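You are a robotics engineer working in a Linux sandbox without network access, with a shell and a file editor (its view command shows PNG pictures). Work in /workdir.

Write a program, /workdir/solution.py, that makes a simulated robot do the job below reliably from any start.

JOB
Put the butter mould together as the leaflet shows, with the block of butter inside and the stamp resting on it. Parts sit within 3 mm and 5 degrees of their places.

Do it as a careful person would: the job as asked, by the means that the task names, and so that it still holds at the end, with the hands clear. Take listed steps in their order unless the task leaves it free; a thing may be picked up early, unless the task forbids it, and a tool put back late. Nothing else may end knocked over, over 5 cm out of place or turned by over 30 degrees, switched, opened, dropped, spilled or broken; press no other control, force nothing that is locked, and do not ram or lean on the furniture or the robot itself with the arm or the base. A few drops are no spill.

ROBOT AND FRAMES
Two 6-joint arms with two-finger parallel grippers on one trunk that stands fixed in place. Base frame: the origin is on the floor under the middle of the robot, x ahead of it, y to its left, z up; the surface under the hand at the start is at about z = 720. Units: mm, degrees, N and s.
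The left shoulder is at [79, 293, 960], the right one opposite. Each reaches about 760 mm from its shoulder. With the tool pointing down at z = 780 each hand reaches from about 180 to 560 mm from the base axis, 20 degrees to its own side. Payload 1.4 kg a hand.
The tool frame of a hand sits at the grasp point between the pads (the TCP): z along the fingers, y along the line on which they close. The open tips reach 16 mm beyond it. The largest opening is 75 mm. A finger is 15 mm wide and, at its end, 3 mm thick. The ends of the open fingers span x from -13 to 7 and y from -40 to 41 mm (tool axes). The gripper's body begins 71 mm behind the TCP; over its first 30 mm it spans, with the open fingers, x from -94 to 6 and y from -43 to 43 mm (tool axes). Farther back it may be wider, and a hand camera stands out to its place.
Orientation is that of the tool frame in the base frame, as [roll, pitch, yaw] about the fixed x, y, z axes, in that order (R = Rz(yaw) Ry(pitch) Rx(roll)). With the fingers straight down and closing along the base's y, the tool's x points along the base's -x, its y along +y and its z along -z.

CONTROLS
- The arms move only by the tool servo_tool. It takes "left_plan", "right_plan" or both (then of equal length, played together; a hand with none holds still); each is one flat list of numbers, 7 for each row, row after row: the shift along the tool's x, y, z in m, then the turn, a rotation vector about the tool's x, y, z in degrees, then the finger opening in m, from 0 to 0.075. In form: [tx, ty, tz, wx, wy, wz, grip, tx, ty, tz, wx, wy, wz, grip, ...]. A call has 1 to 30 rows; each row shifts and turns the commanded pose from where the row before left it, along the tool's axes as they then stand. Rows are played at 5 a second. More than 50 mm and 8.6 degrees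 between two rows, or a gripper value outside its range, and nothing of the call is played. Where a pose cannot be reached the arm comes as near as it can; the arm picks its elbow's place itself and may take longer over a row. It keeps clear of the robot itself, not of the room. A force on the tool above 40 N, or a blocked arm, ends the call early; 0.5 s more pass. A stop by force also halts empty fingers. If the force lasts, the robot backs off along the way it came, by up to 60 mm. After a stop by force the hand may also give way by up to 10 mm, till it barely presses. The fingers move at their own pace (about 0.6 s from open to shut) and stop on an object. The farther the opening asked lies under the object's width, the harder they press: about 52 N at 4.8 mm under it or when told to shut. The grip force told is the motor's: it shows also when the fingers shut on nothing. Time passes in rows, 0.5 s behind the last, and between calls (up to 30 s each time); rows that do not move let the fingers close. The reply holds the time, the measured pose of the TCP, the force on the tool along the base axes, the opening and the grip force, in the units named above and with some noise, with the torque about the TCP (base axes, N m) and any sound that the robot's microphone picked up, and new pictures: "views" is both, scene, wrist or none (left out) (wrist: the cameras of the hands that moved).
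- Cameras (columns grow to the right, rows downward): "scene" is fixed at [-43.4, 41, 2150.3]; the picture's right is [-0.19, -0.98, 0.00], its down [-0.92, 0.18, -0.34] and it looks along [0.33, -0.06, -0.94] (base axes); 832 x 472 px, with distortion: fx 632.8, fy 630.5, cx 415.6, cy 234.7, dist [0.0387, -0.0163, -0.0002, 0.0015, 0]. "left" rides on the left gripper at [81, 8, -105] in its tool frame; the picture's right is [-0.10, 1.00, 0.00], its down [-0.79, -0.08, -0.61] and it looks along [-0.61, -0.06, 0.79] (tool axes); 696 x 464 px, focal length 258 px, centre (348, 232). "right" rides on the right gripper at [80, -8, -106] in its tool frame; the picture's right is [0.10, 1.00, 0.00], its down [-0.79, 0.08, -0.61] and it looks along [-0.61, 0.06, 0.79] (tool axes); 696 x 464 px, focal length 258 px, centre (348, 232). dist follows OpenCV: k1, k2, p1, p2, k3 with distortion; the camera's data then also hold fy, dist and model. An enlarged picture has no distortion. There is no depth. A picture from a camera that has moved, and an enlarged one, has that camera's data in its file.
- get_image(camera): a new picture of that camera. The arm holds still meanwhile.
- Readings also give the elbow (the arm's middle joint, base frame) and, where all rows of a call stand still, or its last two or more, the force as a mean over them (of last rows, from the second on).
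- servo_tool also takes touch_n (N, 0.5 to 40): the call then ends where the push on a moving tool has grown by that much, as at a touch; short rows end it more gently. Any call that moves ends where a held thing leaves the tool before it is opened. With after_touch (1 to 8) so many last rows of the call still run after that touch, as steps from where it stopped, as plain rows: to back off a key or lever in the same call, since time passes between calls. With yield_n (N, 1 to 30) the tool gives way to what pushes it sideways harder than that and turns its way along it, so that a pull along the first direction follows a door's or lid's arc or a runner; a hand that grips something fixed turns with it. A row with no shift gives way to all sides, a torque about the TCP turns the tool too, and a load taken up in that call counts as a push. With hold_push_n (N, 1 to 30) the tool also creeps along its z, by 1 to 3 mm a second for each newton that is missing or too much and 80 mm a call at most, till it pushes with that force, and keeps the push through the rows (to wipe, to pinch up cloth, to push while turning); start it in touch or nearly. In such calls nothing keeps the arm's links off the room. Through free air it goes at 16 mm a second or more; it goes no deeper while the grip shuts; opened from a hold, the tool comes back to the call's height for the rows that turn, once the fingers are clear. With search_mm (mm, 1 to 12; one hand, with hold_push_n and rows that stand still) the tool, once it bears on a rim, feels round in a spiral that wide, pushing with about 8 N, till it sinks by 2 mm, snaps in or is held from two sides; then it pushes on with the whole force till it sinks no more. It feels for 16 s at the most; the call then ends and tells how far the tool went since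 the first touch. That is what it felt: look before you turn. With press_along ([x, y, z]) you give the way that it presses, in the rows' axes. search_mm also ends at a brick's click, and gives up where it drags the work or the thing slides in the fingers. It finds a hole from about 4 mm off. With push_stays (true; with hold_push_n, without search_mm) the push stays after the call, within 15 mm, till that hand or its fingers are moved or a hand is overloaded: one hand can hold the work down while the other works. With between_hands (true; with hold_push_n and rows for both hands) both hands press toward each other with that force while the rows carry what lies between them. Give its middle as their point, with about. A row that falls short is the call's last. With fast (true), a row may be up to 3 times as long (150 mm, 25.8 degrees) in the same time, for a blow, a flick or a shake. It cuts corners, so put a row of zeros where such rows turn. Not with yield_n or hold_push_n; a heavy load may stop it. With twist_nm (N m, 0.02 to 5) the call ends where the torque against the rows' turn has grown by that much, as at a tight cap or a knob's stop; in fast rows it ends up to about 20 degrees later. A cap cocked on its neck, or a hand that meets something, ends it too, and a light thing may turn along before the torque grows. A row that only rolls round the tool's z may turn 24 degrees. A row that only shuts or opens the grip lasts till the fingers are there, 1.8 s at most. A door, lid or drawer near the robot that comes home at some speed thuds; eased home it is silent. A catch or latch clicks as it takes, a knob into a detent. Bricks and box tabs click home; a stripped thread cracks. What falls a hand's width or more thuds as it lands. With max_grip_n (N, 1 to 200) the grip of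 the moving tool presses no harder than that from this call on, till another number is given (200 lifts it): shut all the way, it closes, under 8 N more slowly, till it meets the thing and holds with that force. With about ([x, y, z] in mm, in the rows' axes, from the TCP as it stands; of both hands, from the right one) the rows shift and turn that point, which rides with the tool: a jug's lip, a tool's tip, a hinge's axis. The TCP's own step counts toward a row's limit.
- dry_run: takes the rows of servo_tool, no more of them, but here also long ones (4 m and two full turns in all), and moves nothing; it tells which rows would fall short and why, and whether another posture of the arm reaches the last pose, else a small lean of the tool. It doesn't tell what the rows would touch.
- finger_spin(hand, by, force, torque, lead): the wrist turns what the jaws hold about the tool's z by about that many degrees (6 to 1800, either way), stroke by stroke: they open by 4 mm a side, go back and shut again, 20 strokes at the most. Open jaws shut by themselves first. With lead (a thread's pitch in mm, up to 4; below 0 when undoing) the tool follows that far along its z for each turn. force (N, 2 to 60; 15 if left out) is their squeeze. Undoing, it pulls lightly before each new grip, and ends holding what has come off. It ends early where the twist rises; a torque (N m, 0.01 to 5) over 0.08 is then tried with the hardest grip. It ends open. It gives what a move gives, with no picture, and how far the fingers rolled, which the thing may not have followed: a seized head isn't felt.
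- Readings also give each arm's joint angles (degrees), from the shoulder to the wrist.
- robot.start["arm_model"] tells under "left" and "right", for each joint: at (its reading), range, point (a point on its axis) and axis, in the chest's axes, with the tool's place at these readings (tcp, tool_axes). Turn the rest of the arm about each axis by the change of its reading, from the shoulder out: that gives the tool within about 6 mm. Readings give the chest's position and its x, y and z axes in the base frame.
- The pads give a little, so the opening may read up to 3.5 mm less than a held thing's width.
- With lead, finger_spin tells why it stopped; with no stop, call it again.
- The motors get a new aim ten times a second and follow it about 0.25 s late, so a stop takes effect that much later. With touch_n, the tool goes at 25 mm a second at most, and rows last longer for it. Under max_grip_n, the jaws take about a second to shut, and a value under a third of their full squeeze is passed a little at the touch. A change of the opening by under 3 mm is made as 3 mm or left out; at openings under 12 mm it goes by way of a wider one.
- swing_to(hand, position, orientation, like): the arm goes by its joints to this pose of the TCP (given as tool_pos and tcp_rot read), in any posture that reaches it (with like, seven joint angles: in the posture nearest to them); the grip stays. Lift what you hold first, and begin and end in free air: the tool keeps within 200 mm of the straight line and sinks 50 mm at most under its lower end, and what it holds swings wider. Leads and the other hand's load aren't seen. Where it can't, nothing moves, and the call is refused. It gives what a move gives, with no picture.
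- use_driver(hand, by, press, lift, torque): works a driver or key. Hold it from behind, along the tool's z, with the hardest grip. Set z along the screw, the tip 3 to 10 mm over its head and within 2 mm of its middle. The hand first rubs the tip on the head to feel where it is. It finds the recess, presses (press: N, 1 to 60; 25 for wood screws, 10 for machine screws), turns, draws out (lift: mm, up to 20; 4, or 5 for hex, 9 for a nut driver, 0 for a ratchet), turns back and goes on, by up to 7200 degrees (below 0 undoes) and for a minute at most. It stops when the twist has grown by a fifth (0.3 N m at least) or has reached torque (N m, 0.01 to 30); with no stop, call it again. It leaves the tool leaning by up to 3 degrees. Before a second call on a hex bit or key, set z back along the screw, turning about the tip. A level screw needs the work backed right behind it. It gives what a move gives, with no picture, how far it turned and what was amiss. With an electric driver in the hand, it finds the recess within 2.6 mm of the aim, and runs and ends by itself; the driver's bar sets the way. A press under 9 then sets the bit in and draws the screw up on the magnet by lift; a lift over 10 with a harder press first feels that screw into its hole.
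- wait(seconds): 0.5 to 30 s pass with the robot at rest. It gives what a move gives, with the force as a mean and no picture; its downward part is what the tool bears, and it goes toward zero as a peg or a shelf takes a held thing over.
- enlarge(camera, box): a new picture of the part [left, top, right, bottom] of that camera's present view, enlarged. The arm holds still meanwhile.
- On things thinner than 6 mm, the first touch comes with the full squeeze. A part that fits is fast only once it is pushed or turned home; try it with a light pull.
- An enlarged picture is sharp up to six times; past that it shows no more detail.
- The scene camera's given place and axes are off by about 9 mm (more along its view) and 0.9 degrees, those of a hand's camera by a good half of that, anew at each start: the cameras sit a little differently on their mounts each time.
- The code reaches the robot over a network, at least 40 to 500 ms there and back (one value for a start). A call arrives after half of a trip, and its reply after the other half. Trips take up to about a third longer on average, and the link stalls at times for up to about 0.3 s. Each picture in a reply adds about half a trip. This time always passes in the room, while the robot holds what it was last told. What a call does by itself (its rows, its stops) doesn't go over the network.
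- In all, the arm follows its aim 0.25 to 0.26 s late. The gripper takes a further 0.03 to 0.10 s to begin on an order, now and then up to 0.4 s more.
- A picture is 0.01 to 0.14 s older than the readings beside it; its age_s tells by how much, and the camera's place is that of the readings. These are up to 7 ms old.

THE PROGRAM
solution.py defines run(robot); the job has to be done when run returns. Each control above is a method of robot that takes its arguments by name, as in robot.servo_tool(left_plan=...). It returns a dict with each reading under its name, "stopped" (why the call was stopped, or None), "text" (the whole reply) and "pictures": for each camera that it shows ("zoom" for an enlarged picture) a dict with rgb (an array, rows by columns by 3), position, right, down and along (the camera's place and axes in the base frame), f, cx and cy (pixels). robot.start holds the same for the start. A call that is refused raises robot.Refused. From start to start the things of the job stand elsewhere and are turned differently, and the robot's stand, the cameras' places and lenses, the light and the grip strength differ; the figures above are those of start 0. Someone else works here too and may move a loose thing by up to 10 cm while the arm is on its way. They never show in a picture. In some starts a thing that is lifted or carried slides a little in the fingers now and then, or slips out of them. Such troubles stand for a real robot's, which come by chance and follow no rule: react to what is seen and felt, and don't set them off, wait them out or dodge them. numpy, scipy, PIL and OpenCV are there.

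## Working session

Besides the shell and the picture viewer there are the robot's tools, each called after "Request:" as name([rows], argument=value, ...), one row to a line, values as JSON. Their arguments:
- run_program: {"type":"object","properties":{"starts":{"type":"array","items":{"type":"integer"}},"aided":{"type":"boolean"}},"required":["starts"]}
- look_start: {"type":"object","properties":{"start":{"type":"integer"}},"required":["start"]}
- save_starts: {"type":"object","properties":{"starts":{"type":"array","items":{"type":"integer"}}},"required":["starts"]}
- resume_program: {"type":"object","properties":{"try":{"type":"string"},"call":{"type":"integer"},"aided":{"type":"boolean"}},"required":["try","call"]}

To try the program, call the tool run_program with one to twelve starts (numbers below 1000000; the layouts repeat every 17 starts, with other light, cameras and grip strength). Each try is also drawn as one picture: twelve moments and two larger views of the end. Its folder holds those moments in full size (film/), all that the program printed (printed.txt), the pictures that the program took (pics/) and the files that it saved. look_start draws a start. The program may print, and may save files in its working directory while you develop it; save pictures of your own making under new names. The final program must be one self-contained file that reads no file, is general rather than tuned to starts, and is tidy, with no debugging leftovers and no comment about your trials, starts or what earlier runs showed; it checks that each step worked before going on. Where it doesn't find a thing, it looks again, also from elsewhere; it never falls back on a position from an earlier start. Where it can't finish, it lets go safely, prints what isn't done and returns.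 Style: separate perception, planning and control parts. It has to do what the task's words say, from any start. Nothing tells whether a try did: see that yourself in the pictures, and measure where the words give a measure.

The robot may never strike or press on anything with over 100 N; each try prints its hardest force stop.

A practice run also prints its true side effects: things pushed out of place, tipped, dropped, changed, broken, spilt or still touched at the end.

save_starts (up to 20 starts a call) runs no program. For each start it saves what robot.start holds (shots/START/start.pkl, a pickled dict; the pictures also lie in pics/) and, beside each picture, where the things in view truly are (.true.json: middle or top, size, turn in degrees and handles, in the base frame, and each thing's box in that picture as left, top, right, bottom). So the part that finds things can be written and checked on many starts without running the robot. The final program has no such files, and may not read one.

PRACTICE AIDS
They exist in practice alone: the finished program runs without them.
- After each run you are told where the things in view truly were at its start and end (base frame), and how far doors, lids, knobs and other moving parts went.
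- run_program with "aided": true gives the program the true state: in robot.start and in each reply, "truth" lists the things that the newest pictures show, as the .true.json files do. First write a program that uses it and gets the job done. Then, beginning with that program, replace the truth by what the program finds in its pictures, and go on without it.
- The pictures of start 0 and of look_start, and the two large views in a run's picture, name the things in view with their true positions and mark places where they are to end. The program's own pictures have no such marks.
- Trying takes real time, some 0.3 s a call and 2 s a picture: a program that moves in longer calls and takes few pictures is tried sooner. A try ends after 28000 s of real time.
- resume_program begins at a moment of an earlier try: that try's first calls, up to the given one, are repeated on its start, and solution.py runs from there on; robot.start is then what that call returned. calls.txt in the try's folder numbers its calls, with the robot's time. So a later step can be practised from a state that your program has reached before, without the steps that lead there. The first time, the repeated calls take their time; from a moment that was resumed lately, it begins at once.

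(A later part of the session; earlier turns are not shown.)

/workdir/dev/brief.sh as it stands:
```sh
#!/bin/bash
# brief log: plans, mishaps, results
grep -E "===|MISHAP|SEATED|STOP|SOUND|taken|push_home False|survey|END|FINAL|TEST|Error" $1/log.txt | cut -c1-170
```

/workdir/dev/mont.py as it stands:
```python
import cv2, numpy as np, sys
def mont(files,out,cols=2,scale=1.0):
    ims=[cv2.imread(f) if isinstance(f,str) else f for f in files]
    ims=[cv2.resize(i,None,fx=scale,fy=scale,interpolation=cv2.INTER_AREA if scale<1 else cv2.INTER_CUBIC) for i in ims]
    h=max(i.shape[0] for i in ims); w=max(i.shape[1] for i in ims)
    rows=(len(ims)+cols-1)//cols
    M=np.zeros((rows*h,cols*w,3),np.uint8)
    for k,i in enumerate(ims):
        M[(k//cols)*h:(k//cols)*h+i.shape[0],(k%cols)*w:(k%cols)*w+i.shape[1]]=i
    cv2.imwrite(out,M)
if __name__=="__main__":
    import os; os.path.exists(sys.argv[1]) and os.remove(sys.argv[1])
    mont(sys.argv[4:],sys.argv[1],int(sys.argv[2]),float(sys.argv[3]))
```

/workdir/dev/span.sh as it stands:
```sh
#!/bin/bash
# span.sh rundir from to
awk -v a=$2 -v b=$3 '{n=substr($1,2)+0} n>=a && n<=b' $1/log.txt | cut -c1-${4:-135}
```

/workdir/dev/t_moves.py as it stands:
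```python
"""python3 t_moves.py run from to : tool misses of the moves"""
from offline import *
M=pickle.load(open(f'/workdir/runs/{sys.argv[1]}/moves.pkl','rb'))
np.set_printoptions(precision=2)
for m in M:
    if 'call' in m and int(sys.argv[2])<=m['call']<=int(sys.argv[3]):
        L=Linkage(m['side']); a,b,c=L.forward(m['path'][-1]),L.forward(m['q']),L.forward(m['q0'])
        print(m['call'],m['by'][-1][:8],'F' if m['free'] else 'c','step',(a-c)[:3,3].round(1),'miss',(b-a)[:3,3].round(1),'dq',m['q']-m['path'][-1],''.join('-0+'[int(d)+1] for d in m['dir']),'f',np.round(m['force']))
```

Request:
run_program(starts=[1012,1013,1014,1015,1016,1017,1022,1026,1027,1028,1033,1039])

```text
start 1012: the program ran to its end; ended at 653 s after 366 calls; force stops 0; side effects: none; picture: runs/053_start1012/film.png
truly, at the start (base frame, mm): butter mould base middle [534.0, -118.0, 731.0], turned -110.0 degrees; grooved side board middle [551.0, 132.0, 763.0], turned -101.0 degrees; dark end board middle [332.0, 141.0, 758.0], turned -76.0 degrees; grooved side board middle [472.0, 147.0, 763.0], turned -101.0 degrees; dark end board middle [318.0, 199.0, 758.0], turned -76.0 degrees; mould hoop middle [548.0, -475.0, 728.0], turned 31.0 degrees; block of cold butter middle [298.0, -286.0, 749.0], turned -85.0 degrees; butter stamp middle [364.0, -500.0, 749.0], turned 52.0 degrees; short board rack middle [325.0, 170.0, 732.0], turned 14.0 degrees; butter slab middle [368.0, -358.0, 725.0], turned -94.0 degrees; long board rack middle [511.0, 140.0, 732.0], turned -101.0 degrees; butter mould leaflet middle [786.0, -114.0, 853.0], turned -82.0 degrees
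truly, at the end (base frame, mm): butter mould base middle [390.0, -55.0, 731.0], turned -110.0 degrees; grooved side board middle [422.0, -67.0, 767.0], turned -110.0 degrees; dark end board middle [409.0, -7.0, 772.0], turned -110.0 degrees; grooved side board middle [359.0, -44.0, 767.0], turned 70.0 degrees; dark end board middle [373.0, -105.0, 772.0], turned -110.0 degrees; mould hoop middle [390.0, -56.0, 794.0], turned 70.0 degrees; block of cold butter middle [390.0, -55.0, 765.0], turned 70.0 degrees; butter stamp middle [392.0, -55.0, 817.0], turned -110.0 degrees; butter slab middle [368.0, -358.0, 725.0], turned -94.0 degrees; short board rack middle [325.0, 170.0, 732.0], turned 14.0 degrees; long board rack middle [513.0, 139.0, 732.0], turned -100.0 degrees
Planning anew: the side board lies otherwise than thought
Planning anew: the stamp is not where it was
The mould is put together.

start 1013: the program ran to its end; ended at 598 s after 337 calls; force stops 0; side effects: none; picture: runs/053_start1013/film.png
truly, at the start (base frame, mm): butter mould base middle [456.0, 2.0, 731.0], turned -119.0 degrees; grooved side board middle [535.0, 302.0, 763.0], turned -85.0 degrees; dark end board middle [351.0, 225.0, 758.0], turned -82.0 degrees; grooved side board middle [455.0, 296.0, 763.0], turned -85.0 degrees; dark end board middle [343.0, 284.0, 758.0], turned -82.0 degrees; mould hoop middle [490.0, -351.0, 728.0], turned 87.0 degrees; block of cold butter middle [346.0, -190.0, 753.0], turned 8.0 degrees; butter stamp middle [300.0, -522.0, 749.0], turned -165.0 degrees; short board rack middle [347.0, 255.0, 732.0], turned 8.0 degrees; butter slab middle [337.0, -236.0, 725.0], turned -89.0 degrees; long board rack middle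 [495.0, 299.0, 732.0], turned -85.0 degrees
truly, at the end (base frame, mm): butter mould base middle [456.0, 2.0, 731.0], turned -119.0 degrees; grooved side board middle [485.0, -14.0, 767.0], turned -119.0 degrees; dark end board middle [430.0, -43.0, 772.0], turned -119.0 degrees; grooved side board middle [426.0, 18.0, 767.0], turned 61.0 degrees; dark end board middle [480.0, 48.0, 772.0], turned -118.0 degrees; mould hoop middle [455.0, 2.0, 794.0], turned 61.0 degrees; block of cold butter middle [455.0, 3.0, 765.0], turned 61.0 degrees; butter stamp middle [455.0, 3.0, 817.0], turned -119.0 degrees; short board rack middle [347.0, 256.0, 732.0], turned 7.0 degrees; butter slab middle [337.0, -236.0, 725.0], turned -89.0 degrees; long board rack middle [495.0, 299.0, 732.0], turned -85.0 degrees
Planning anew: the side board lies otherwise than thought
The mould is put together.

start 1014: the program ran to its end; ended at 971 s after 439 calls; force stops 0; side effects: none; picture: runs/053_start1014/film.png
truly, at the start (base frame, mm): butter mould base middle [530.0, -120.0, 731.0], turned -121.0 degrees; grooved side board middle [691.0, 196.0, 763.0], turned -68.0 degrees; dark end board middle [497.0, 141.0, 758.0], turned -91.0 degrees; grooved side board middle [617.0, 165.0, 763.0], turned -68.0 degrees; dark end board middle [498.0, 201.0, 758.0], turned -91.0 degrees; mould hoop middle [605.0, -445.0, 728.0], turned -83.0 degrees; block of cold butter middle [358.0, -274.0, 743.0], turned 87.0 degrees; butter stamp middle [475.0, -516.0, 749.0], turned -91.0 degrees; butter slab middle [444.0, -338.0, 725.0], turned -92.0 degrees; short board rack middle [498.0, 171.0, 732.0], turned -1.0 degrees
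truly, at the end (base frame, mm): butter mould base middle [454.0, -100.0, 731.0], turned -108.0 degrees; grooved side board middle [422.0, -90.0, 767.0], turned 72.0 degrees; dark end board middle [469.0, -50.0, 772.0], turned -108.0 degrees; grooved side board middle [486.0, -110.0, 767.0], turned -108.0 degrees; dark end board middle [437.0, -150.0, 772.0], turned -108.0 degrees; mould hoop middle [454.0, -100.0, 794.0], turned -108.0 degrees; block of cold butter middle [453.0, -100.0, 765.0], turned 72.0 degrees; butter stamp middle [455.0, -100.0, 817.0], turned 72.0 degrees; butter slab middle [444.0, -338.0, 725.0], turned -92.0 degrees; short board rack middle [498.0, 170.0, 732.0], turned -1.0 degrees
Planning anew: the side board lies otherwise than thought
The mould is put together.

start 1015: the program ran to its end; ended at 832 s after 397 calls; force stops 0; side effects: none; picture: runs/053_start1015/film.png
truly, at the start (base frame, mm): butter mould base middle [511.0, -216.0, 731.0], turned 89.0 degrees; grooved side board middle [538.0, 210.0, 763.0], turned -101.0 degrees; dark end board middle [317.0, 173.0, 758.0], turned -58.0 degrees; grooved side board middle [460.0, 226.0, 763.0], turned -101.0 degrees; dark end board middle [285.0, 224.0, 758.0], turned -58.0 degrees; mould hoop middle [502.0, -475.0, 728.0], turned 33.0 degrees; block of cold butter middle [261.0, -68.0, 743.0], turned -81.0 degrees; butter stamp middle [286.0, -512.0, 749.0], turned -78.0 degrees; butter slab middle [283.0, -234.0, 725.0], turned -96.0 degrees; short board rack middle [301.0, 198.0, 732.0], turned 32.0 degrees; butter mould leaflet middle [738.0, -27.0, 853.0], turned -94.0 degrees; long board rack middle [499.0, 218.0, 732.0], turned -101.0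 degrees
truly, at the end (base frame, mm): butter mould base middle [504.0, -118.0, 731.0], turned 90.0 degrees; grooved side board middle [471.0, -118.0, 767.0], turned 90.0 degrees; dark end board middle [504.0, -171.0, 772.0], turned -90.0 degrees; grooved side board middle [537.0, -118.0, 767.0], turned -90.0 degrees; dark end board middle [503.0, -67.0, 772.0], turned -90.0 degrees; mould hoop middle [504.0, -119.0, 794.0], turned 90.0 degrees; block of cold butter middle [502.0, -118.0, 765.0], turned -89.0 degrees; butter stamp middle [504.0, -119.0, 817.0], turned -90.0 degrees; butter slab middle [283.0, -234.0, 725.0], turned -96.0 degrees; short board rack middle [300.0, 201.0, 732.0], turned 33.0 degrees; long board rack middle [498.0, 218.0, 732.0], turned -101.0 degrees
Planning anew: the base has moved
Planning anew: the side board lies otherwise than thought
The mould is put together.

start 1016: the program ran to its end; ended at 756 s after 418 calls; force stops 0; side effects: none; picture: runs/053_start1016/film.png
truly, at the start (base frame, mm): butter mould base middle [529.0, -204.0, 731.0], turned -48.0 degrees; grooved side board middle [761.0, -21.0, 763.0], turned -162.0 degrees; dark end board middle [549.0, 64.0, 758.0], turned -148.0 degrees; grooved side board middle [736.0, 55.0, 763.0], turned -162.0 degrees; dark end board middle [600.0, 96.0, 758.0], turned -148.0 degrees; mould hoop middle [352.0, -561.0, 728.0], turned -72.0 degrees; block of cold butter middle [297.0, -120.0, 743.0], turned 67.0 degrees; butter stamp middle [392.0, -395.0, 749.0], turned -153.0 degrees; butter slab middle [271.0, -273.0, 725.0], turned -130.0 degrees; short board rack middle [575.0, 80.0, 732.0], turned -58.0 degrees
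truly, at the end (base frame, mm): butter mould base middle [452.0, -126.0, 731.0], turned -100.0 degrees; grooved side board middle [485.0, -132.0, 767.0], turned -100.0 degrees; dark end board middle [461.0, -75.0, 772.0], turned -100.0 degrees; grooved side board middle [419.0, -120.0, 767.0], turned 80.0 degrees; dark end board middle [442.0, -177.0, 772.0], turned -100.0 degrees; mould hoop middle [451.0, -127.0, 794.0], turned -100.0 degrees; block of cold butter middle [452.0, -125.0, 765.0], turned 80.0 degrees; butter stamp middle [453.0, -127.0, 817.0], turned -100.0 degrees; butter slab middle [271.0, -273.0, 725.0], turned -130.0 degrees
Planning anew: the right arm was stopped: stopped in row 8 (right hand): the held thing left the tool; the commanded pose is now the measured one
Planning anew: the butter left the fingers
The mould is put together.

start 1017: the program ran to its end; ended at 721 s after 407 calls; force stops 0; side effects: none; picture: runs/053_start1017/film.png
truly, at the start (base frame, mm): butter mould base middle [575.0, -62.0, 731.0], turned 54.0 degrees; grooved side board middle [592.0, 186.0, 763.0], turned -110.0 degrees; dark end board middle [395.0, 101.0, 758.0], turned -79.0 degrees; grooved side board middle [517.0, 214.0, 763.0], turned -110.0 degrees; dark end board middle [384.0, 160.0, 758.0], turned -79.0 degrees; mould hoop middle [594.0, -323.0, 728.0], turned 179.0 degrees; block of cold butter middle [392.0, -40.0, 743.0], turned 65.0 degrees; butter stamp middle [503.0, -532.0, 749.0], turned 71.0 degrees; short board rack middle [389.0, 131.0, 732.0], turned 11.0 degrees; long board rack middle [555.0, 200.0, 732.0], turned -110.0 degrees; butter slab middle [400.0, -303.0, 725.0], turned -91.0 degrees
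truly, at the end (base frame, mm): butter mould base middle [524.0, -91.0, 731.0], turned 90.0 degrees; grooved side board middle [557.0, -91.0, 767.0], turned -90.0 degrees; dark end board middle [524.0, -39.0, 772.0], turned -90.0 degrees; grooved side board middle [490.0, -91.0, 767.0], turned 90.0 degrees; dark end board middle [523.0, -144.0, 772.0], turned -90.0 degrees; mould hoop middle [524.0, -92.0, 794.0], turned -90.0 degrees; block of cold butter middle [523.0, -91.0, 765.0], turned -90.0 degrees; butter stamp middle [523.0, -90.0, 817.0], turned 90.0 degrees; butter slab middle [400.0, -303.0, 725.0], turned -91.0 degrees; short board rack middle [389.0, 131.0, 732.0], turned 11.0 degrees; long board rack middle [557.0, 200.0, 732.0], turned -111.0 degrees
The mould is put together.

start 1022: the program ran to its end; ended at 886 s after 469 calls; force stops 0; side effects: none; picture: runs/053_start1022/film.png
truly, at the start (base frame, mm): butter mould base middle [629.0, -29.0, 731.0], turned -108.0 degrees; grooved side board middle [780.0, 175.0, 763.0], turned -167.0 degrees; dark end board middle [510.0, 117.0, 758.0], turned -97.0 degrees; grooved side board middle [762.0, 253.0, 763.0], turned -167.0 degrees; dark end board middle [517.0, 177.0, 758.0], turned -97.0 degrees; mould hoop middle [400.0, -368.0, 728.0], turned 131.0 degrees; block of cold butter middle [364.0, -94.0, 751.0], turned -41.0 degrees; butter stamp middle [207.0, -198.0, 749.0], turned -137.0 degrees; butter slab middle [328.0, -35.0, 725.0], turned -122.0 degrees; short board rack middle [513.0, 147.0, 732.0], turned -7.0 degrees
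truly, at the end (base frame, mm): butter mould base middle [627.0, -29.0, 731.0], turned -108.0 degrees; grooved side board middle [659.0, -40.0, 767.0], turned -108.0 degrees; dark end board middle [611.0, -79.0, 772.0], turned -108.0 degrees; grooved side board middle [595.0, -20.0, 767.0], turned 72.0 degrees; dark end board middle [642.0, 20.0, 772.0], turned -108.0 degrees; mould hoop middle [627.0, -31.0, 794.0], turned 72.0 degrees; block of cold butter middle [627.0, -29.0, 765.0], turned 73.0 degrees; butter stamp middle [627.0, -31.0, 817.0], turned 72.0 degrees; whey pail middle [494.0, -639.0, 790.0], turned -131.0 degrees; short board rack middle [513.0, 146.0, 732.0], turned -6.0 degrees
Planning anew: the stamp is not where it was
The mould is put together.

start 1026: the program ran to its end; ended at 561 s after 180 calls; force stops 0; side effects: none; picture: runs/053_start1026/film.png
truly, at the start (base frame, mm): butter mould base middle [443.0, 58.0, 731.0], turned 149.0 degrees; grooved side board middle [688.0, 313.0, 763.0], turned -77.0 degrees; dark end board middle [322.0, 254.0, 758.0], turned -93.0 degrees; grooved side board middle [610.0, 295.0, 763.0], turned -77.0 degrees; dark end board middle [325.0, 314.0, 758.0], turned -93.0 degrees; mould hoop middle [344.0, -379.0, 728.0], turned -69.0 degrees; block of cold butter middle [590.0, -128.0, 743.0], turned 140.0 degrees; butter stamp middle [550.0, -258.0, 749.0], turned 62.0 degrees; short board rack middle [323.0, 284.0, 732.0], turned -3.0 degrees; butter slab middle [349.0, -198.0, 725.0], turned -93.0 degrees; long board rack middle [649.0, 304.0, 732.0], turned -77.0 degrees
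truly, at the end (base frame, mm): butter mould base middle [440.0, 59.0, 731.0], turned 149.0 degrees; grooved side board middle [702.0, 314.0, 763.0], turned -79.0 degrees; dark end board middle [322.0, 254.0, 758.0], turned -93.0 degrees; grooved side board middle [423.0, 30.0, 767.0], turned 148.0 degrees; dark end board middle [325.0, 314.0, 758.0], turned -93.0 degrees; mould hoop middle [344.0, -379.0, 728.0], turned -69.0 degrees; block of cold butter middle [590.0, -128.0, 743.0], turned 140.0 degrees; butter stamp middle [550.0, -258.0, 749.0], turned 62.0 degrees; short board rack middle [323.0, 284.0, 732.0], turned -3.0 degrees; butter slab middle [349.0, -198.0, 725.0], turned -93.0 degrees
Planning anew: the fingers did not close on the long rack
Planning anew: the fingers did not close on the long rack
Planning anew: the fingers did not close on the long rack
Planning anew: the fingers did not close on the long rack
Planning anew: the fingers did not close on the long rack
Planning anew: the fingers did not close on the long rack
Not in place: side board, end board, end board, hoop, butter, stamp

start 1027: the program ran to its end; ended at 680 s after 333 calls; force stops 0; side effects: none; picture: runs/053_start1027/film.png
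truly, at the start (base frame, mm): butter mould base middle [468.0, 63.0, 731.0], turned -171.0 degrees; grooved side board middle [651.0, 295.0, 763.0], turned -89.0 degrees; dark end board middle [477.0, 329.0, 758.0], turned -79.0 degrees; grooved side board middle [571.0, 294.0, 763.0], turned -89.0 degrees; dark end board middle [466.0, 388.0, 758.0], turned -79.0 degrees; mould hoop middle [585.0, -289.0, 728.0], turned 155.0 degrees; block of cold butter middle [531.0, -152.0, 743.0], turned -11.0 degrees; butter stamp middle [366.0, -318.0, 749.0], turned -63.0 degrees; short board rack middle [471.0, 358.0, 732.0], turned 11.0 degrees; butter slab middle [381.0, -160.0, 725.0], turned -89.0 degrees; long board rack middle [611.0, 294.0, 732.0], turned -89.0 degrees
truly, at the end (base frame, mm): butter mould base middle [447.0, 20.0, 731.0], turned -175.0 degrees; grooved side board middle [449.0, -14.0, 767.0], turned -175.0 degrees; dark end board middle [498.0, 23.0, 772.0], turned -175.0 degrees; grooved side board middle [444.0, 53.0, 767.0], turned 5.0 degrees; dark end board middle [395.0, 14.0, 772.0], turned -175.0 degrees; mould hoop middle [447.0, 20.0, 794.0], turned -175.0 degrees; block of cold butter middle [447.0, 19.0, 765.0], turned 5.0 degrees; butter stamp middle [446.0, 18.0, 817.0], turned 5.0 degrees; short board rack middle [471.0, 358.0, 732.0], turned 11.0 degrees; butter slab middle [381.0, -160.0, 725.0], turned -89.0 degrees; long board rack middle [614.0, 294.0, 732.0], turned -87.0 degrees
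Planning anew: the side board lies otherwise than thought
The mould is put together.

start 1028: the program ran to its end; ended at 1122 s after 563 calls; force stops 0; side effects: none; picture: runs/053_start1028/film.png
truly, at the start (base frame, mm): butter mould base middle [520.0, -124.0, 731.0], turned -4.0 degrees; grooved side board middle [676.0, 82.0, 763.0], turned -95.0 degrees; dark end board middle [442.0, 158.0, 758.0], turned -121.0 degrees; grooved side board middle [596.0, 89.0, 763.0], turned -95.0 degrees; dark end board middle [473.0, 210.0, 758.0], turned -121.0 degrees; mould hoop middle [586.0, -418.0, 728.0], turned 45.0 degrees; block of cold butter middle [340.0, -141.0, 743.0], turned -116.0 degrees; butter stamp middle [350.0, -525.0, 749.0], turned -88.0 degrees; short board rack middle [458.0, 184.0, 732.0], turned -31.0 degrees; butter slab middle [378.0, -327.0, 725.0], turned -94.0 degrees; long board rack middle [636.0, 86.0, 732.0], turned -95.0 degrees
truly, at the end (base frame, mm): butter mould base middle [509.0, -122.0, 731.0], turned -4.0 degrees; grooved side board middle [511.0, -88.0, 767.0], turned -4.0 degrees; dark end board middle [561.0, -126.0, 772.0], turned -4.0 degrees; grooved side board middle [506.0, -155.0, 767.0], turned 176.0 degrees; dark end board middle [457.0, -118.0, 772.0], turned 176.0 degrees; mould hoop middle [509.0, -122.0, 794.0], turned 176.0 degrees; block of cold butter middle [510.0, -122.0, 765.0], turned 176.0 degrees; butter stamp middle [510.0, -120.0, 817.0], turned -4.0 degrees; butter slab middle [378.0, -327.0, 725.0], turned -94.0 degrees; short board rack middle [458.0, 186.0, 732.0], turned -33.0 degrees
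Planning anew: the fingers did not close on the long rack
Planning anew: the fingers did not close on the long rack
Planning anew: the fingers did not close on the long rack
The mould is put together.

start 1033: the program ran to its end; ended at 993 s after 459 calls; force stops 0; side effects: none; picture: runs/053_start1033/film.png
truly, at the start (base frame, mm): butter mould base middle [529.0, -204.0, 731.0], turned -48.0 degrees; grooved side board middle [761.0, -21.0, 763.0], turned -162.0 degrees; dark end board middle [549.0, 64.0, 758.0], turned -148.0 degrees; grooved side board middle [736.0, 55.0, 763.0], turned -162.0 degrees; dark end board middle [600.0, 96.0, 758.0], turned -148.0 degrees; mould hoop middle [352.0, -561.0, 728.0], turned -72.0 degrees; block of cold butter middle [297.0, -120.0, 743.0], turned 67.0 degrees; butter stamp middle [392.0, -395.0, 749.0], turned -153.0 degrees; butter slab middle [271.0, -273.0, 725.0], turned -130.0 degrees; short board rack middle [575.0, 80.0, 732.0], turned -58.0 degrees
truly, at the end (base frame, mm): butter mould base middle [448.0, -111.0, 731.0], turned -93.0 degrees; grooved side board middle [482.0, -114.0, 767.0], turned -93.0 degrees; dark end board middle [452.0, -60.0, 772.0], turned -93.0 degrees; grooved side board middle [415.0, -110.0, 767.0], turned 87.0 degrees; dark end board middle [446.0, -164.0, 772.0], turned -93.0 degrees; mould hoop middle [448.0, -113.0, 794.0], turned -93.0 degrees; block of cold butter middle [449.0, -112.0, 765.0], turned 87.0 degrees; butter stamp middle [449.0, -113.0, 817.0], turned -93.0 degrees; butter slab middle [271.0, -273.0, 725.0], turned -130.0 degrees
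The mould is put together.

start 1039: the program ran to its end; ended at 839 s after 377 calls; force stops 0; side effects: bm stamp is still touched; picture: runs/053_start1039/film.png
truly, at the start (base frame, mm): butter mould base middle [629.0, -29.0, 731.0], turned -108.0 degrees; grooved side board middle [780.0, 175.0, 763.0], turned -167.0 degrees; dark end board middle [510.0, 117.0, 758.0], turned -97.0 degrees; grooved side board middle [762.0, 253.0, 763.0], turned -167.0 degrees; dark end board middle [517.0, 177.0, 758.0], turned -97.0 degrees; mould hoop middle [400.0, -368.0, 728.0], turned 131.0 degrees; block of cold butter middle [364.0, -94.0, 751.0], turned -41.0 degrees; butter stamp middle [207.0, -198.0, 749.0], turned -137.0 degrees; butter slab middle [328.0, -35.0, 725.0], turned -122.0 degrees; short board rack middle [513.0, 147.0, 732.0], turned -7.0 degrees
truly, at the end (base frame, mm): butter mould base middle [626.0, -29.0, 731.0], turned -107.0 degrees; grooved side board middle [658.0, -39.0, 767.0], turned -107.0 degrees; dark end board middle [611.0, -78.0, 772.0], turned -107.0 degrees; grooved side board middle [594.0, -19.0, 767.0], turned 73.0 degrees; dark end board middle [642.0, 21.0, 772.0], turned -107.0 degrees; mould hoop middle [626.0, -29.0, 794.0], turned 73.0 degrees; block of cold butter middle [625.0, -29.0, 765.0], turned 72.0 degrees; butter stamp middle [183.0, -152.0, 765.0], turned -136.0 degrees; butter slab middle [328.0, -35.0, 725.0], turned -122.0 degrees; short board rack middle [513.0, 147.0, 732.0], turned -7.0 degrees
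Planning anew: the stamp is not where it was
Planning anew: the stamp is not where it was
Planning anew: the right arm was stopped: out of reach
Planning anew: the right arm was stopped: out of reach
Planning anew: the right arm was stopped: out of reach
Planning anew: the right arm was stopped: out of reach
Planning anew: the right arm was stopped: out of reach
Planning anew: the right arm was stopped: out of reach
While withdrawing: the right arm was stopped: out of reach
While withdrawing: the right arm was stopped: out of reach
While withdrawing: the right arm was stopped: out of reach
While withdrawing: the right arm was stopped: out of reach
Not in place: stamp
```

```bash
cd /workdir; sh dev/brief.sh runs/053_start1026; sh dev/span.sh runs/053_start1026 55 95 | grep -v grooves; cd dev; python3 t_moves.py 053_start1026 55 180 | cut -c1-160 | head -40
```

```text
[19 8s]  survey 21 lost []
[19 8s] === PLAN side board left cost 2.3 [  3.   -0.6  61.   -0.   -9.4 179.8] SEAT [ -0.  -33.5]
[41 77s]  taken, width 11.2 N 60.1 in hand [-0.8 -0.1 -0.2  0.1  0.4 -0.1]
[59 112s]  SEATED side board
[59 112s] === PLAN long rack left cost 4.0 [  1.9 -40.5  29.9 -15.6  -7.  178.8] TABLE [530.1 303.8] [118.6   2.1] z
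[80 178s] MISHAP the fingers did not close on the long rack in take
[85 191s]  survey 46 lost []
[85 191s] === PLAN long rack left cost 5.8 [ -0.4 -40.5  30.2 -46.3  -6.8 172.6] TABLE [529.6 281.8] [125.6   3.6] z
[96 243s] MISHAP the fingers did not close on the long rack in take
[101 255s]  survey 55 lost []
[101 255s] === PLAN long rack left cost 7.2 [-26.9 -40.4  28.1   4.5 -20.   -0.8] TABLE [537.6 301.7] [117.5   3.7] z
[122 332s] MISHAP the fingers did not close on the long rack in take
[127 342s]  survey 65 lost []
[127 342s] === PLAN long rack left cost 8.1 [-20.1 -40.5  29.9 -15.6  -7.  178.8] TABLE [550.1 275.8] [110.1   1.1] z
[138 397s] MISHAP the fingers did not close on the long rack in take
[143 409s]  survey 74 lost []
[143 409s] === PLAN long rack left cost 9.2 [-48.  -40.9  29.4   9.    0.    0. ] TABLE [520.2 280.7] [140.9   0.4] z
[162 481s] MISHAP the fingers did not close on the long rack in take
[167 492s]  survey 83 lost []
[167 492s] === PLAN long rack left cost 11.0 [-19.  -40.9  29.4  -0.  -14.1 179.4] TABLE [533.7 300.8] [128.8   2.1] z
[178 548s] MISHAP the fingers did not close on the long rack in take
[180 561s] END real 970 s cpu 196 s
[57 112s]  > _check_seated
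[58 112s]    look 35 r B=0.79 S=0.98 
[59 112s]    look 36 l B=0.98 S=0.93 
[59 112s]   REL [-0.4 -0.3  0.1 -0.1 -0.  -0.1] base [438.3  56.2] -31.8
[59 112s]  SEATED side board
[59 112s] === PLAN long rack left cost 4.0 [  1.9 -40.5  29.9 -15.6  -7.  178.8] TABLE [530.1 303.8] [118.6   2.1] z
[62 140s]    look 37 l LR=0.90 S=0.98 
[64 143s]    look 38 l LR=0.93 S=0.98 
[69 153s]    look 39 l LR=0.96 S=0.99 
[77 172s]    look 40 l LR=0.95 S=0.98 
[80 178s] MISHAP the fingers did not close on the long rack in take
[80 178s]  > rise
[81 184s]  > rise
[85 191s]    look 41 s B=0.78 LR=0.90 S=0.99 S=0.95 SR=0.88 E=0.95 E=0.96 H=0.93 Lf=0.89 Bu=1.00 St=0.93 Sl=0.76 
[85 191s]    look 42 l B=0.84 LR=0.91 S=0.95 S=0.94 SR=0.89 E=0.88 E=0.79 H=0.92 Lf=1.00 Bu=1.00 St=0.99 Sl=0.80 
[85 191s]    look 43 r B=0.80 LR=0.86 S=0.84 S=0.99 SR=0.88 E=0.91 E=0.96 H=0.98 Lf=0.88 Bu=0.88 St=0.89 Sl=0.76 
[85 191s]  pail [array([ 806., -514.])]
[85 191s]  survey 46 lost []
[85 191s] === PLAN long rack left cost 5.8 [ -0.4 -40.5  30.2 -46.3  -6.8 172.6] TABLE [529.6 281.8] [125.6   3.6] z
[88 226s]    look 47 l LR=0.91 S=0.99 
[90 229s]    look 48 l LR=0.92 S=0.99 
[93 235s]    look 49 l LR=0.94 S=0.99 
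57 _glide c step [ 0.4 -0.5 47. ] miss [-1.1  1.7  0.4] dq [-0.08  0.34 -0.61  0.93  0.03 -0.05] 0--+00 f [-1.  1. -2.]
61 travel F step [182.5 271.4 -20.5] miss [-0.7  4.3  3.2] dq [-0.32 -0.12 -0.65  0.85  0.5  -0.19] -++--+ f [-0.  0.  1.]
63 _glide F step [  7.   -9.1 -44.2] miss [ 1.7 -0.2  2. ] dq [ 0.02 -0.15 -0.09 -0.16 -0.06  0.22] ++--++ f [-2. -1.  2.]
65 _settle F step [ -0.5  -2.5 -11.1] miss [1.  0.1 3.1] dq [ 0.04 -0.37  0.03 -0.01  0.15  0.01] +++-+- f [ 0. -0.  1.]
66 _settle F step [-1.  -0.1  6.9] miss [ 1.6 -0.3  2. ] dq [ 0.05 -0.32  0.24 -0.47 -0.01 -0.16] +--+-- f [ 4.  0. -0.]
67 _settle F step [ -1.7   0.3 -12. ] miss [-1.1 -0.4 -1.6] dq [ 0.02  0.55 -0.78  0.75 -0.03  0.08] +++--+ f [-0.  0.  1.]
68 _glide c step [  2.9  -2.2 -26.7] miss [-1.7  0.6 -4.2] dq [-0.09  0.44  0.05 -0.04 -0.04 -0.03] +++--+ f [-1.  2.  4.]
70 _glide c step [-0.   2.3 32.7] miss [-2.3 -0.5 -0.9] dq [-0.06  0.04  0.16  0.35 -0.28 -0.1 ] ---+-- f [ 4.  1. -2.]
71 _settle F step [2.3 0.5 0.9] miss [-1.1 -2.1 -1.3] dq [ 0.18 -0.26  0.81 -0.52 -0.05 -0.23] +++-+- f [-0.  0.  1.]
72 _settle F step [ 1.1  2.1 11.3] miss [0.  1.1 2. ] dq [-0.1   0.24 -0.97  0.89  0.04 -0.09] ---+++ f [ 2.  0. -1.]
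73 _settle F step [ -0.   -1.1 -12. ] miss [-1.9 -1.8 -4. ] dq [ 0.21 -0.29  1.43 -0.97  0.14 -0.04] +++-++ f [0. 0. 1.]
74 _settle F step [ 2.   1.9 14. ] miss [-2.4  0.3 -1.7] dq [-0.04  0.25 -0.2   0.63  0.07 -0.06] ---+-+ f [ 0. -1. -2.]
75 _settle F step [ 2.4 -0.3 -8.3] miss [1.  0.6 0.9] dq [-0.05  0.15 -0.49  0.19 -0.   -0.03] -++--+ f [-1. -0.  1.]
76 _glide c step [  0.8  -3.2 -29.1] miss [-2.3  0.2 -1.9] dq [-0.06  0.15  0.08  0.34 -0.04  0.04] +++--+ f [-2. -0.  1.]
81 _glide c step [-10.9  -1.3 139.1] miss [-1.  -1.2 -4.1] dq [ 0.09  1.58 -2.26  1.44 -0.08  0.02] +--+-+ f [ 0.  1. -2.]
82 travel F step [-295.9  112.1  109. ] miss [3.7 0.4 4.4] dq [ 0.57 -0.42 -0.81 -0.25  0.44  0.54] --+--- f [3. 1. 2.]
87 travel F step [ 300.9  -88.5 -175.3] miss [-4.8  0.4 -3. ] dq [-0.19 -0.15  0.95  0.36 -0.07 -0.42] +++--+ f [-3. -1.  0.]
89 _glide F step [  7.9  -8.4 -31.1] miss [-3.9 -0.5 -7. ] dq [-0.05  0.09  1.42 -0.68 -0.   -0.01] ++---+ f [-1. -1.  1.]
91 _settle F step [ 4.9 -1.9 -1. ] miss [0.7 0.7 2.6] dq [-0.08 -0.22 -0.08  0.06 -0.12 -0.19] +++--+ f [-0.  1.  1.]
92 _glide c step [  2.2  -8.9 -28.7] miss [-2.5 -2.4 -2.7] dq [ 0.16  0.56 -0.51  0.79 -0.11 -0.21] ++--++ f [-5. -1.  2.]
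97 _glide c step [ -4.4  -1.  140.2] miss [ 0.1 -2.   2.6] dq [ 0.22 -0.38  0.17 -0.    0.    0.21] +--+++ f [-0.  1. -1.]
98 travel F step [-304.   110.    97.7] miss [4.3 0.5 6.5] dq [ 0.24  0.25 -1.81  0.82 -0.33 -0.01] --+++- f [2. 1. 2.]
103 travel F step [ 295.6  -68.5 -177.4] miss [-3.1 -3.1 -5.3] dq [ 0.28  0.7  -0.3   0.68 -0.05 -0.19] ++--+- f [-4. -2.  0.]
105 _glide F step [  7.2  -1.8 -31.1] miss [-1.   0.7  1.4] dq [-0.06 -0.18  0.02  0.3   0.05  0.18] +++--+ f [-2. -0.  1.]
107 _settle F step [  1.5  -3.3 -10.4] miss [-1.   0.5 -4.9] dq [-0.05  0.4   0.28 -0.41  0.06  0.12] +++--+ f [0. 0. 1.]
108 _settle F step [ 1.1 -0.5 14.9] miss [-0.5 -0.   0.1] dq [-0.03 -0.4   0.8  -0.46 -0.08  0.06] +--+-+ f [-0.  0. -1.]
109 _settle F step [  0.4  -0.  -10. ] miss [2.1 0.3 5. ] dq [-0.03 -0.61  0.16 -0.22 -0.05  0.06] +++--+ f [-0.  0.  1.]
110 _settle F step [-2.  -0.3  5. ] miss [ 2.   0.3 -0.9] dq [-0.04  0.05  0.15 -0.69 -0.06  0.13] ++-+-+ f [-3.  1.  0.]
111 _settle F step [-2.1 -0.3 -9.1] miss [2.4 0.5 2.6] dq [-0.05  0.49 -1.52  0.69 -0.06  0.05] +++--+ f [-0.  0.  1.]
112 _settle F step [-2.4 -0.5  7.4] miss [-7.2 -0.6 -8.4] dq [-0.02  0.6   0.58  0.62 -0.07  0.1 ] +-++-+ f [ 2.  1. -1.]
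113 _settle F step [ 7.2  0.6 -1.6] miss [-0.7 -0.  -1.5] dq [-0.04 -0.4   1.17 -0.83 -0.13  0.05] +++--+ f [1. 0. 1.]
114 _glide c step [  3.   -5.4 -25.9] miss [2.4 1.4 5.2] dq [-0.17 -0.56  0.03 -0.15 -0.12  0.23] ++--++ f [-3.  0.  0.]
116 _glide c step [-3.8  4.7 23.2] miss [-0.1 -1.   0.1] dq [ 0.12 -0.11  0.2  -0.13  0.07  0.18] ---++- f [-1. -1. -2.]
117 _settle F step [ 0.1  1.  -0.1] miss [-0.9 -0.4 -1. ] dq [ 0.1  -0.16  0.53 -0.22  0.18 -0.12] -++-+- f [-0. -0.  1.]
118 _glide c step [  3.3  -5.  -26.4] miss [-3.2 -0.1 -3.3] dq [0.02 0.12 0.43 0.14 0.13 0.07] +++-++ f [-3. -0.  1.]
123 _glide c step [-17.8  -1.2 137.5] miss [ 1.4 -1.   3.3] dq [ 0.11 -0.96  1.2  -0.94 -0.01  0.09] +--+++ f [ 2.  1. -1.]
124 travel F step [-289.5   80.9  104.1] miss [-0.5 -0.6  4.9] dq [ 0.01 -0.67 -0.47  0.55 -0.07 -0.02] --++-+ f [1. 1. 1.]
129 travel F step [ 306.1  -78.9 -170.2] miss [-0.  -0.9 -1.1] dq [ 0.13  0.09  0.04 -0.06  0.11  0.16] ++--++ f [-5. -0.  0.]
131 _glide F step [  1.8  -0.2 -36.6] miss [-1.2  0.5  0.8] dq [-0.05 -0.84  1.49 -0.74  0.07  0.03] +++-+- f [0. 1. 0.]
133 _settle F step [ 1.5 -1.5 -9.9] miss [-1.2  0.5 -2. ] dq [-0.06  0.64 -0.9   0.75  0.04 -0.23] +++-+- f [-1.  1.  1.]
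```

```bash
cd /workdir; sh dev/brief.sh runs/053_start1039 | tail -32; sh dev/span.sh runs/053_start1039 318 380 250 | grep -v grooves | head -90
```

```text
[283 640s]  SEATED hoop
[283 640s] === PLAN butter right cost 7.7 [ -6.7   0.   45.4   0.  -60.    0. ] SEAT [0. 0.]
[295 663s]  taken, width 46.8 N 8.9 in hand [-1.1 -0.  -0.3 -0.   1.2  0. ]
[330 718s]  SEATED butter
[330 718s] === PLAN stamp right cost 12.4 [ -63.1   30.3   22.2 -135.2   42.7   67. ] SHOVE [ 268.5 -136.2] [67.1  0. ] x
[335 731s] MISHAP the stamp is not where it was in _advance
[343 738s]  survey 162 lost []
[343 738s] === PLAN stamp right cost 2.4 [-0.8  0.  54.7  0.  20.   0. ] TABLE [ 239.6 -165.4] [44.4 73.5] z
[350 775s] MISHAP the stamp is not where it was in take
[357 784s]  survey 176 lost []
[357 784s] === PLAN stamp right cost 3.9 [  1.1  -1.1  54.5  15.7  37.9 -43.1] TABLE [ 263.4 -194.8] [ 89.6 100.7] z
[368 830s] STOP servo_tool None [('right hand out of reach, approached as far as the arm can', "row 6 (row 6: the arm would meet the robot's body; short by 4.0 mm and 0.0
[368 830s] MISHAP the right arm was stopped: out of reach in take
[369 831s] STOP servo_tool None [('right hand out of reach, approached as far as the arm can', "row 1 (row 1: the arm would meet the robot's body; short by 8.0 mm and 0.0
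[369 831s] MISHAP the right arm was stopped: out of reach in rise
[370 832s] STOP servo_tool None [('right hand out of reach, approached as far as the arm can', "row 1 (row 1: the arm would meet the robot's body; short by 8.0 mm and 0.0
[370 832s] MISHAP the right arm was stopped: out of reach in rise
[371 833s] STOP servo_tool None [('right hand out of reach, approached as far as the arm can', "row 1 (row 1: the arm would meet the robot's body; short by 8.0 mm and 0.0
[371 833s] MISHAP the right arm was stopped: out of reach in rise
[372 834s] STOP servo_tool None [('right hand out of reach, approached as far as the arm can', "row 1 (row 1: the arm would meet the robot's body; short by 8.0 mm and 0.0
[372 834s] MISHAP the right arm was stopped: out of reach in rise
[373 835s] STOP servo_tool None [('right hand out of reach, approached as far as the arm can', "row 1 (row 1: the arm would meet the robot's body; short by 8.0 mm and 0.0
[373 835s] MISHAP the right arm was stopped: out of reach in rise
[374 836s] STOP servo_tool None [('right hand out of reach, approached as far as the arm can', "row 1 (row 1: the arm would meet the robot's body; short by 8.0 mm and 0.0
[374 836s] MISHAP the right arm was stopped: out of reach in rise
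[375 837s] STOP servo_tool None [('right hand out of reach, approached as far as the arm can', "row 1 (row 1: the arm would meet the robot's body; short by 8.0 mm and 0.0
[375 837s] MISHAP the right arm was stopped: out of reach in rise
[376 838s] STOP servo_tool None [('right hand out of reach, approached as far as the arm can', "row 1 (row 1: the arm would meet the robot's body; short by 8.0 mm and 0.0
[376 838s] MISHAP the right arm was stopped: out of reach in rise
[377 839s] STOP servo_tool None [('right hand out of reach, approached as far as the arm can', "row 1 (row 1: the arm would meet the robot's body; short by 8.0 mm and 0.0
[377 839s] MISHAP the right arm was stopped: out of reach in rise
[377 839s] END real 1748 s cpu 175 s
[319 705s]    look 140 l B=0.87 S=0.99 S=0.99 E=0.96 E=- H=0.99 Bu=1.00 
[320 705s]    look 141 r B=- S=1.00 S=0.85 E=- E=- H=0.84 Bu=0.96 
[320 705s]   REL [ 0.1  2.9 36.7  0.5  0.4 -0. ] base [629.1 -25.2] 72.9
[320 705s]  > _feel_along
[322 708s]    look 142 l B=0.84 S=0.99 S=0.98 E=0.98 E=1.00 H=0.99 Bu=1.00 
[323 708s]    look 143 r B=- S=1.00 S=0.93 E=- E=- H=0.96 Bu=0.93 
[323 708s]   REL [ 1.7  1.8 29.2 -0.2 -0.5  0.4] base [629.2 -25.1] 72.9
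[323 708s]  > push_home True
[323 708s]  > _centre
[325 713s]    look 144 l B=0.87 S=1.00 S=0.99 E=0.98 E=1.00 H=0.98 Bu=1.00 
[326 713s]    look 145 r B=- S=1.00 S=0.85 E=- E=- H=0.87 Bu=0.89 
[326 713s]   REL [ 0.1  0.9 31.  -0.1  0.2 -0.1] base [629.3 -25.2] 72.9
[326 713s]  > push_home True
[326 713s]  > let_go
[328 718s]  > _check_seated
[329 718s]    look 146 l B=0.88 S=1.00 S=0.99 E=0.96 E=0.99 H=0.97 Bu=0.94 
[330 718s]    look 147 r B=- S=0.97 S=1.00 E=0.92 E=0.75 H=0.96 Bu=0.91 
[330 718s]   REL [-0.   0.1 -0.1  0.   0.  -0.2] base [629.1 -25. ] 72.9
[330 718s]  SEATED butter
[330 718s] === PLAN stamp right cost 12.4 [ -63.1   30.3   22.2 -135.2   42.7   67. ] SHOVE [ 268.5 -136.2] [67.1  0. ] x
[333 731s]    look 148 r St=0.26 
[334 731s]    look 149 r St=0.11 
[335 731s]    look 150 l St=0.20 
[335 731s] MISHAP the stamp is not where it was in _advance
[335 731s]  > rise
[335 731s]  > rise
[340 738s]    look 151 s B=0.87 LR=0.75 S=0.90 S=0.97 SR=0.91 E=1.00 E=0.96 H=0.94 Lf=1.00 Bu=1.00 Sl=0.88 
[340 738s]    look 152 l B=0.86 LR=0.77 S=0.91 S=0.98 SR=0.98 E=0.93 E=0.97 H=0.99 Lf=0.83 Bu=1.00 Sl=0.94 
[340 738s]    look 153 r B=0.76 LR=0.88 S=0.94 S=0.96 SR=0.98 E=0.67 E=0.81 H=0.97 Lf=0.86 Bu=1.00 Sl=0.74 
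[343 738s]    look 154 s St=0.73 
[343 738s]    look 155 l St=0.75 
[343 738s]    look 156 r St=- 
[343 738s]    look 157 s St=0.88 
[343 738s]    look 158 l St=0.39 
[343 738s]    look 159 r St=- 
[343 738s]  find stamp True [ 210.5 -198.9  720.5] 43 tilt 0 
[343 738s]  pail [array([ 500., -634.])]
[343 738s]  survey 162 lost []
[343 738s] === PLAN stamp right cost 2.4 [-0.8  0.  54.7  0.  20.   0. ] TABLE [ 239.6 -165.4] [44.4 73.5] z
[346 772s]    look 163 r St=1.00 
[348 775s]    look 164 r St=0.13 
[349 775s]    look 165 r St=0.37 
[350 775s]    look 166 l St=0.08 
[350 775s] MISHAP the stamp is not where it was in take
[350 775s]  > rise
[350 775s]  > rise
[355 784s]    look 167 s B=0.85 LR=0.76 S=0.91 S=0.97 SR=0.91 E=1.00 E=0.96 H=0.93 Lf=1.00 Bu=1.00 Sl=0.87 
[355 784s]    look 168 l B=0.86 LR=0.76 S=0.90 S=0.98 SR=0.98 E=0.93 E=0.97 H=0.99 Lf=0.84 Bu=1.00 Sl=0.95 
[355 784s]    look 169 r B=0.75 LR=0.87 S=0.96 S=0.95 SR=0.92 E=0.75 E=0.86 H=0.96 Lf=0.75 Bu=1.00 Sl=0.73 
[357 784s]    look 170 s St=0.85 
[357 784s]    look 171 l St=- 
[357 784s]    look 172 s St=0.84 
[357 784s]    look 173 l St=- 
[357 784s]  find stamp True [ 183.7 -153.9  720. ] 45 tilt 0 
[357 784s]  pail [array([ 500., -634.])]
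[357 784s]  survey 176 lost []
[357 784s] === PLAN stamp right cost 3.9 [  1.1  -1.1  54.5  15.7  37.9 -43.1] TABLE [ 263.4 -194.8] [ 89.6 100.7] z
[360 816s]    look 177 r St=0.89 
[362 819s]    look 178 r St=1.00 
[365 824s]    look 179 r St=1.00 
[368 830s] STOP servo_tool None [('right hand out of reach, approached as far as the arm can', "row 6 (row 6: the arm would meet the robot's body; short by 4.0 mm and 0.0 degrees)")]
[368 830s] MISHAP the right arm was stopped: out of reach in take
[368 830s]  > rise
[368 830s]  > rise
[369 831s] STOP servo_tool None [('right hand out of reach, approached as far as the arm can', "row 1 (row 1: the arm would meet the robot's body; short by 8.0 mm and 0.0 degrees)")]
[369 831s] MISHAP the right arm was stopped: out of reach in rise
[369 831s]  > rise
[369 831s]  > rise
[370 832s] STOP servo_tool None [('right hand out of reach, approached as far as the arm can', "row 1 (row 1: the arm would meet the robot's body; short by 8.0 mm and 0.0 degrees)")]
[370 832s] MISHAP the right arm was stopped: out of reach in rise
[370 832s]  > rise
[370 832s]  > rise
[371 833s] STOP servo_tool None [('right hand out of reach, approached as far as the arm can', "row 1 (row 1: the arm would meet the robot's body; short by 8.0 mm and 0.0 degrees)")]
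[371 833s] MISHAP the right arm was stopped: out of reach in rise
[371 833s]  > rise
[371 833s]  > rise
[372 834s] STOP servo_tool None [('right hand out of reach, approached as far as the arm can', "row 1 (row 1: the arm would meet the robot's body; short by 8.0 mm and 0.0 degrees)")]
[372 834s] MISHAP the right arm was stopped: out of reach in rise
[372 834s]  > rise
[372 834s]  > rise
[373 835s] STOP servo_tool None [('right hand out of reach, approached as far as the arm can', "row 1 (row 1: the arm would meet the robot's body; short by 8.0 mm and 0.0 degrees)")]
[373 835s] MISHAP the right arm was stopped: out of reach in rise
[373 835s]  > rise
[373 835s]  > rise
[374 836s] STOP servo_tool None [('right hand out of reach, approached as far as the arm can', "row 1 (row 1: the arm would meet the robot's body; short by 8.0 mm and 0.0 degrees)")]
[374 836s] MISHAP the right arm was stopped: out of reach in rise
[374 836s]  > rise
[374 836s]  > rise
[375 837s] STOP servo_tool None [('right hand out of reach, approached as far as the arm can', "row 1 (row 1: the arm would meet the robot's body; short by 8.0 mm and 0.0 degrees)")]
[375 837s] MISHAP the right arm was stopped: out of reach in rise
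```

```bash
cd /workdir; python3 dev/mont.py /tmp/m.png 3 0.7 runs/053_start1026/ov_040.jpg runs/053_start1026/ov_049.jpg runs/053_start1026/ov_059.jpg runs/053_start1026/ov_068.jpg runs/053_start1026/ov_077.jpg runs/053_start1026/ov_086.jpg; sed -n 76,82p runs/053_start1026/calls.txt; grep -h -B0 "taken, width 2[5-9]\|taken, width 3" runs/04[89]*/log.txt runs/053*/log.txt | grep -v "N [4-6][0-9]" ; sh dev/brief.sh runs/053_start1028
```

```text
76 171.5 s servo_tool
77 171.9 s enlarge
78 174.6 s servo_tool
79 176.1 s servo_tool
80 177.9 s servo_tool
81 184.2 s servo_tool
82 190.9 s servo_tool
--
[133 282s]  taken, width 27.4 N 15.1 in hand [ 0.2  0.   0.   0.  -0.   0. ]
--
--
[562 1010s]  taken, width 27.4 N 17.5 in hand [ 0.4  0.  -0.3  0.  -0.   0. ]
--
--
--
--
--
--
--
--
--
--
[86 161s]  taken, width 28.1 N 13.9 in hand [ 0.6 -0.  -0.6  0.  -0.2  0. ]
--
--
[387 690s]  taken, width 28.1 N 16.8 in hand [-0.2  0.1  1.  -0.  -0.1  0. ]
--
[96 204s]  taken, width 27.5 N 14.7 in hand [-0.2  0.  -0.6  0.   0.1  0. ]
--
--
[406 708s]  taken, width 27.5 N 15.0 in hand [-0.1  0.  -1.3  0.   0.2  0. ]
--
--
[122 301s]  taken, width 28.2 N 15.1 in hand [ 1.8 -0.4 -5.3 -0.  -0.2  0. ]
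--
--
[508 1044s]  taken, width 28.2 N 12.4 in hand [-0.3 -0.1 -0.9  0.   0.  -0. ]
--
--
--
--
[84 197s]  taken, width 27.4 N 17.4 in hand [-0.1  0.  -1.1  0.   0.   0. ]
--
--
[410 735s]  taken, width 27.5 N 19.1 in hand [-1.9  0.   2.1  0.   0.6  0. ]
--
--
--
--
--
--
--
--
--
--
--
--
--
--
--
[87 213s]  taken, width 28.3 N 15.1 in hand [ 0.4 -0.  -0.2 -0.   0.2 -0. ]
--
--
[322 657s]  taken, width 28.3 N 14.8 in hand [ 1.5 -0.  -0.2 -0.  -0.3  0. ]
--
[212 497s]  taken, width 28.2 N 14.9 in hand [ 0.9 -0.2 -2.5 -0.  -0.4  0. ]
--
--
[550 1099s]  taken, width 28.1 N 13.4 in hand [-2.2  0.1  1.2  0.   0.3 -0. ]
--
[19 8s]  survey 21 lost []
[19 8s] === PLAN side board right cost 6.2 [-74.5   0.1  45.6  -2.8 -50.    1.3] SEAT [ 0.  33.5]
[31 59s]  taken, width 11.6 N 52.8 in hand [-0.1 -0.6  1.6 -0.4 -0.1 -0.3]
[74 133s]  > push_home False
[96 165s]  SEATED side board
[96 165s] === PLAN side board right cost 0.1 [  4.   -0.   60.4  15.7  -0.  179.3] SEAT [ -0.  -33.5]
[108 184s]  taken, width 11.4 N 53.5 in hand [ 0.9  0.4 -1.3  0.4 -0.4 -0.2]
[129 214s]  SEATED side board
[129 214s] === PLAN long rack left cost 12.5 [-15.5  40.1  25.1  75.2   6.3 161.3] TABLE [627.2  79.2] [14.8 41.1] z
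[143 272s] MISHAP the fingers did not close on the long rack in take
[148 283s]  survey 72 lost []
[148 283s] === PLAN long rack left cost 14.2 [-15.5  40.1  25.1  75.2   6.3 161.3] TABLE [635.5  87. ] [ 2.7 70.3] z
[159 332s] MISHAP the fingers did not close on the long rack in take
[164 343s]  survey 81 lost []
[164 343s] === PLAN long rack left cost 15.3 [-21.6  41.   30.1  -8.8  29.9  -2.4] TABLE [591.1  89.4] [49.9  9.7] z
[193 428s] MISHAP the fingers did not close on the long rack in take
[198 440s]  survey 91 lost []
[198 440s] === PLAN long rack left cost 16.7 [-15.5  40.1  25.1  75.2   6.3 161.3] TABLE [642.3  92.5] [ 3.2 53.7] z
[212 497s]  taken, width 28.2 N 14.9 in hand [ 0.9 -0.2 -2.5 -0.  -0.4  0. ]
[218 514s] === PLAN side board left cost 1.9 [ -6.2   0.   57.7   0.  -40.    0. ] SEAT [ 0.  33.5]
[238 546s]  taken, width 11.4 N 52.8 in hand [ 1.4  0.3  2.7  0.2 -0.2 -0.2]
[262 588s]  SEATED side board
[262 588s] === PLAN end board left cost 1.9 [ -2.2   0.   48.7   0.  -40.    0. ] SEAT [-52.   0.]
[274 607s]  taken, width 9.1 N 53.5 in hand [ 1.4  0.2  0.7  0.  -0.1 -0.7]
[307 663s]  SEATED end board
[307 663s] === PLAN end board left cost 1.5 [-3.  0. 52.  0.  0.  0.] TABLE [422.7  92.3] [71.2 20. ] z
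[319 711s]  taken, width 9.1 N 53.2 in hand [ 4.  -0.1  3.  -0.2 -0.8 -0.5]
[326 723s] === PLAN end board right cost 1.3 [ -5.6   0.   49.7   0.  -30.    0. ] SEAT [52.  0.]
[341 747s]  taken, width 9.1 N 53.7 in hand [-1.3  0.2 -0.9  0.2  0.1  0.3]
[388 838s]  SEATED end board
[388 838s] === PLAN hoop right cost 5.1 [-73.1  -5.6  20.7  23.5 -23.5  87.8] SEAT [0. 0.]
[400 857s]  taken, width 11.1 N 52.6 in hand [ 0.1 -1.6 -0.9 -0.4 -0.3 -0.2]
[419 888s]  SEATED hoop
[419 888s] === PLAN butter right cost 2.2 [  4.   -0.   50.4  15.7  -0.  179.3] SEAT [0. 0.]
[431 906s]  taken, width 47.1 N 8.1 in hand [-0.5  0.   2.   0.   1.1 -0. ]
[467 967s]  > push_home False
[493 1000s]  SEATED butter
[493 1000s] === PLAN stamp right cost 0.1 [   3.5    2.    53.4  -13.1   -3.5 -149.5] SEAT [0. 0.]
[507 1023s]  taken, width 28.6 N 53.1 in hand [ 0.2 -0.2 -0.1 -0.3 -0.2 -0.4]
[539 1076s]  SEATED stamp
[539 1076s] === PLAN long rack left cost 12.7 [ 49.9  40.4  28.1  31.1   6.9 176.4] TABLE [627.4  91.4] [ 3.4 49.4] z
[549 1098s] STOP servo_tool stopped in row 1 (left hand): the held thing left the tool; the commanded pose is now the measured one []
[550 1099s]  taken, width 28.1 N 13.4 in hand [-2.2  0.1  1.2  0.   0.3 -0. ]
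[556 1114s] === PLAN None
[563 1120s] END real 2297 s cpu 260 s
```

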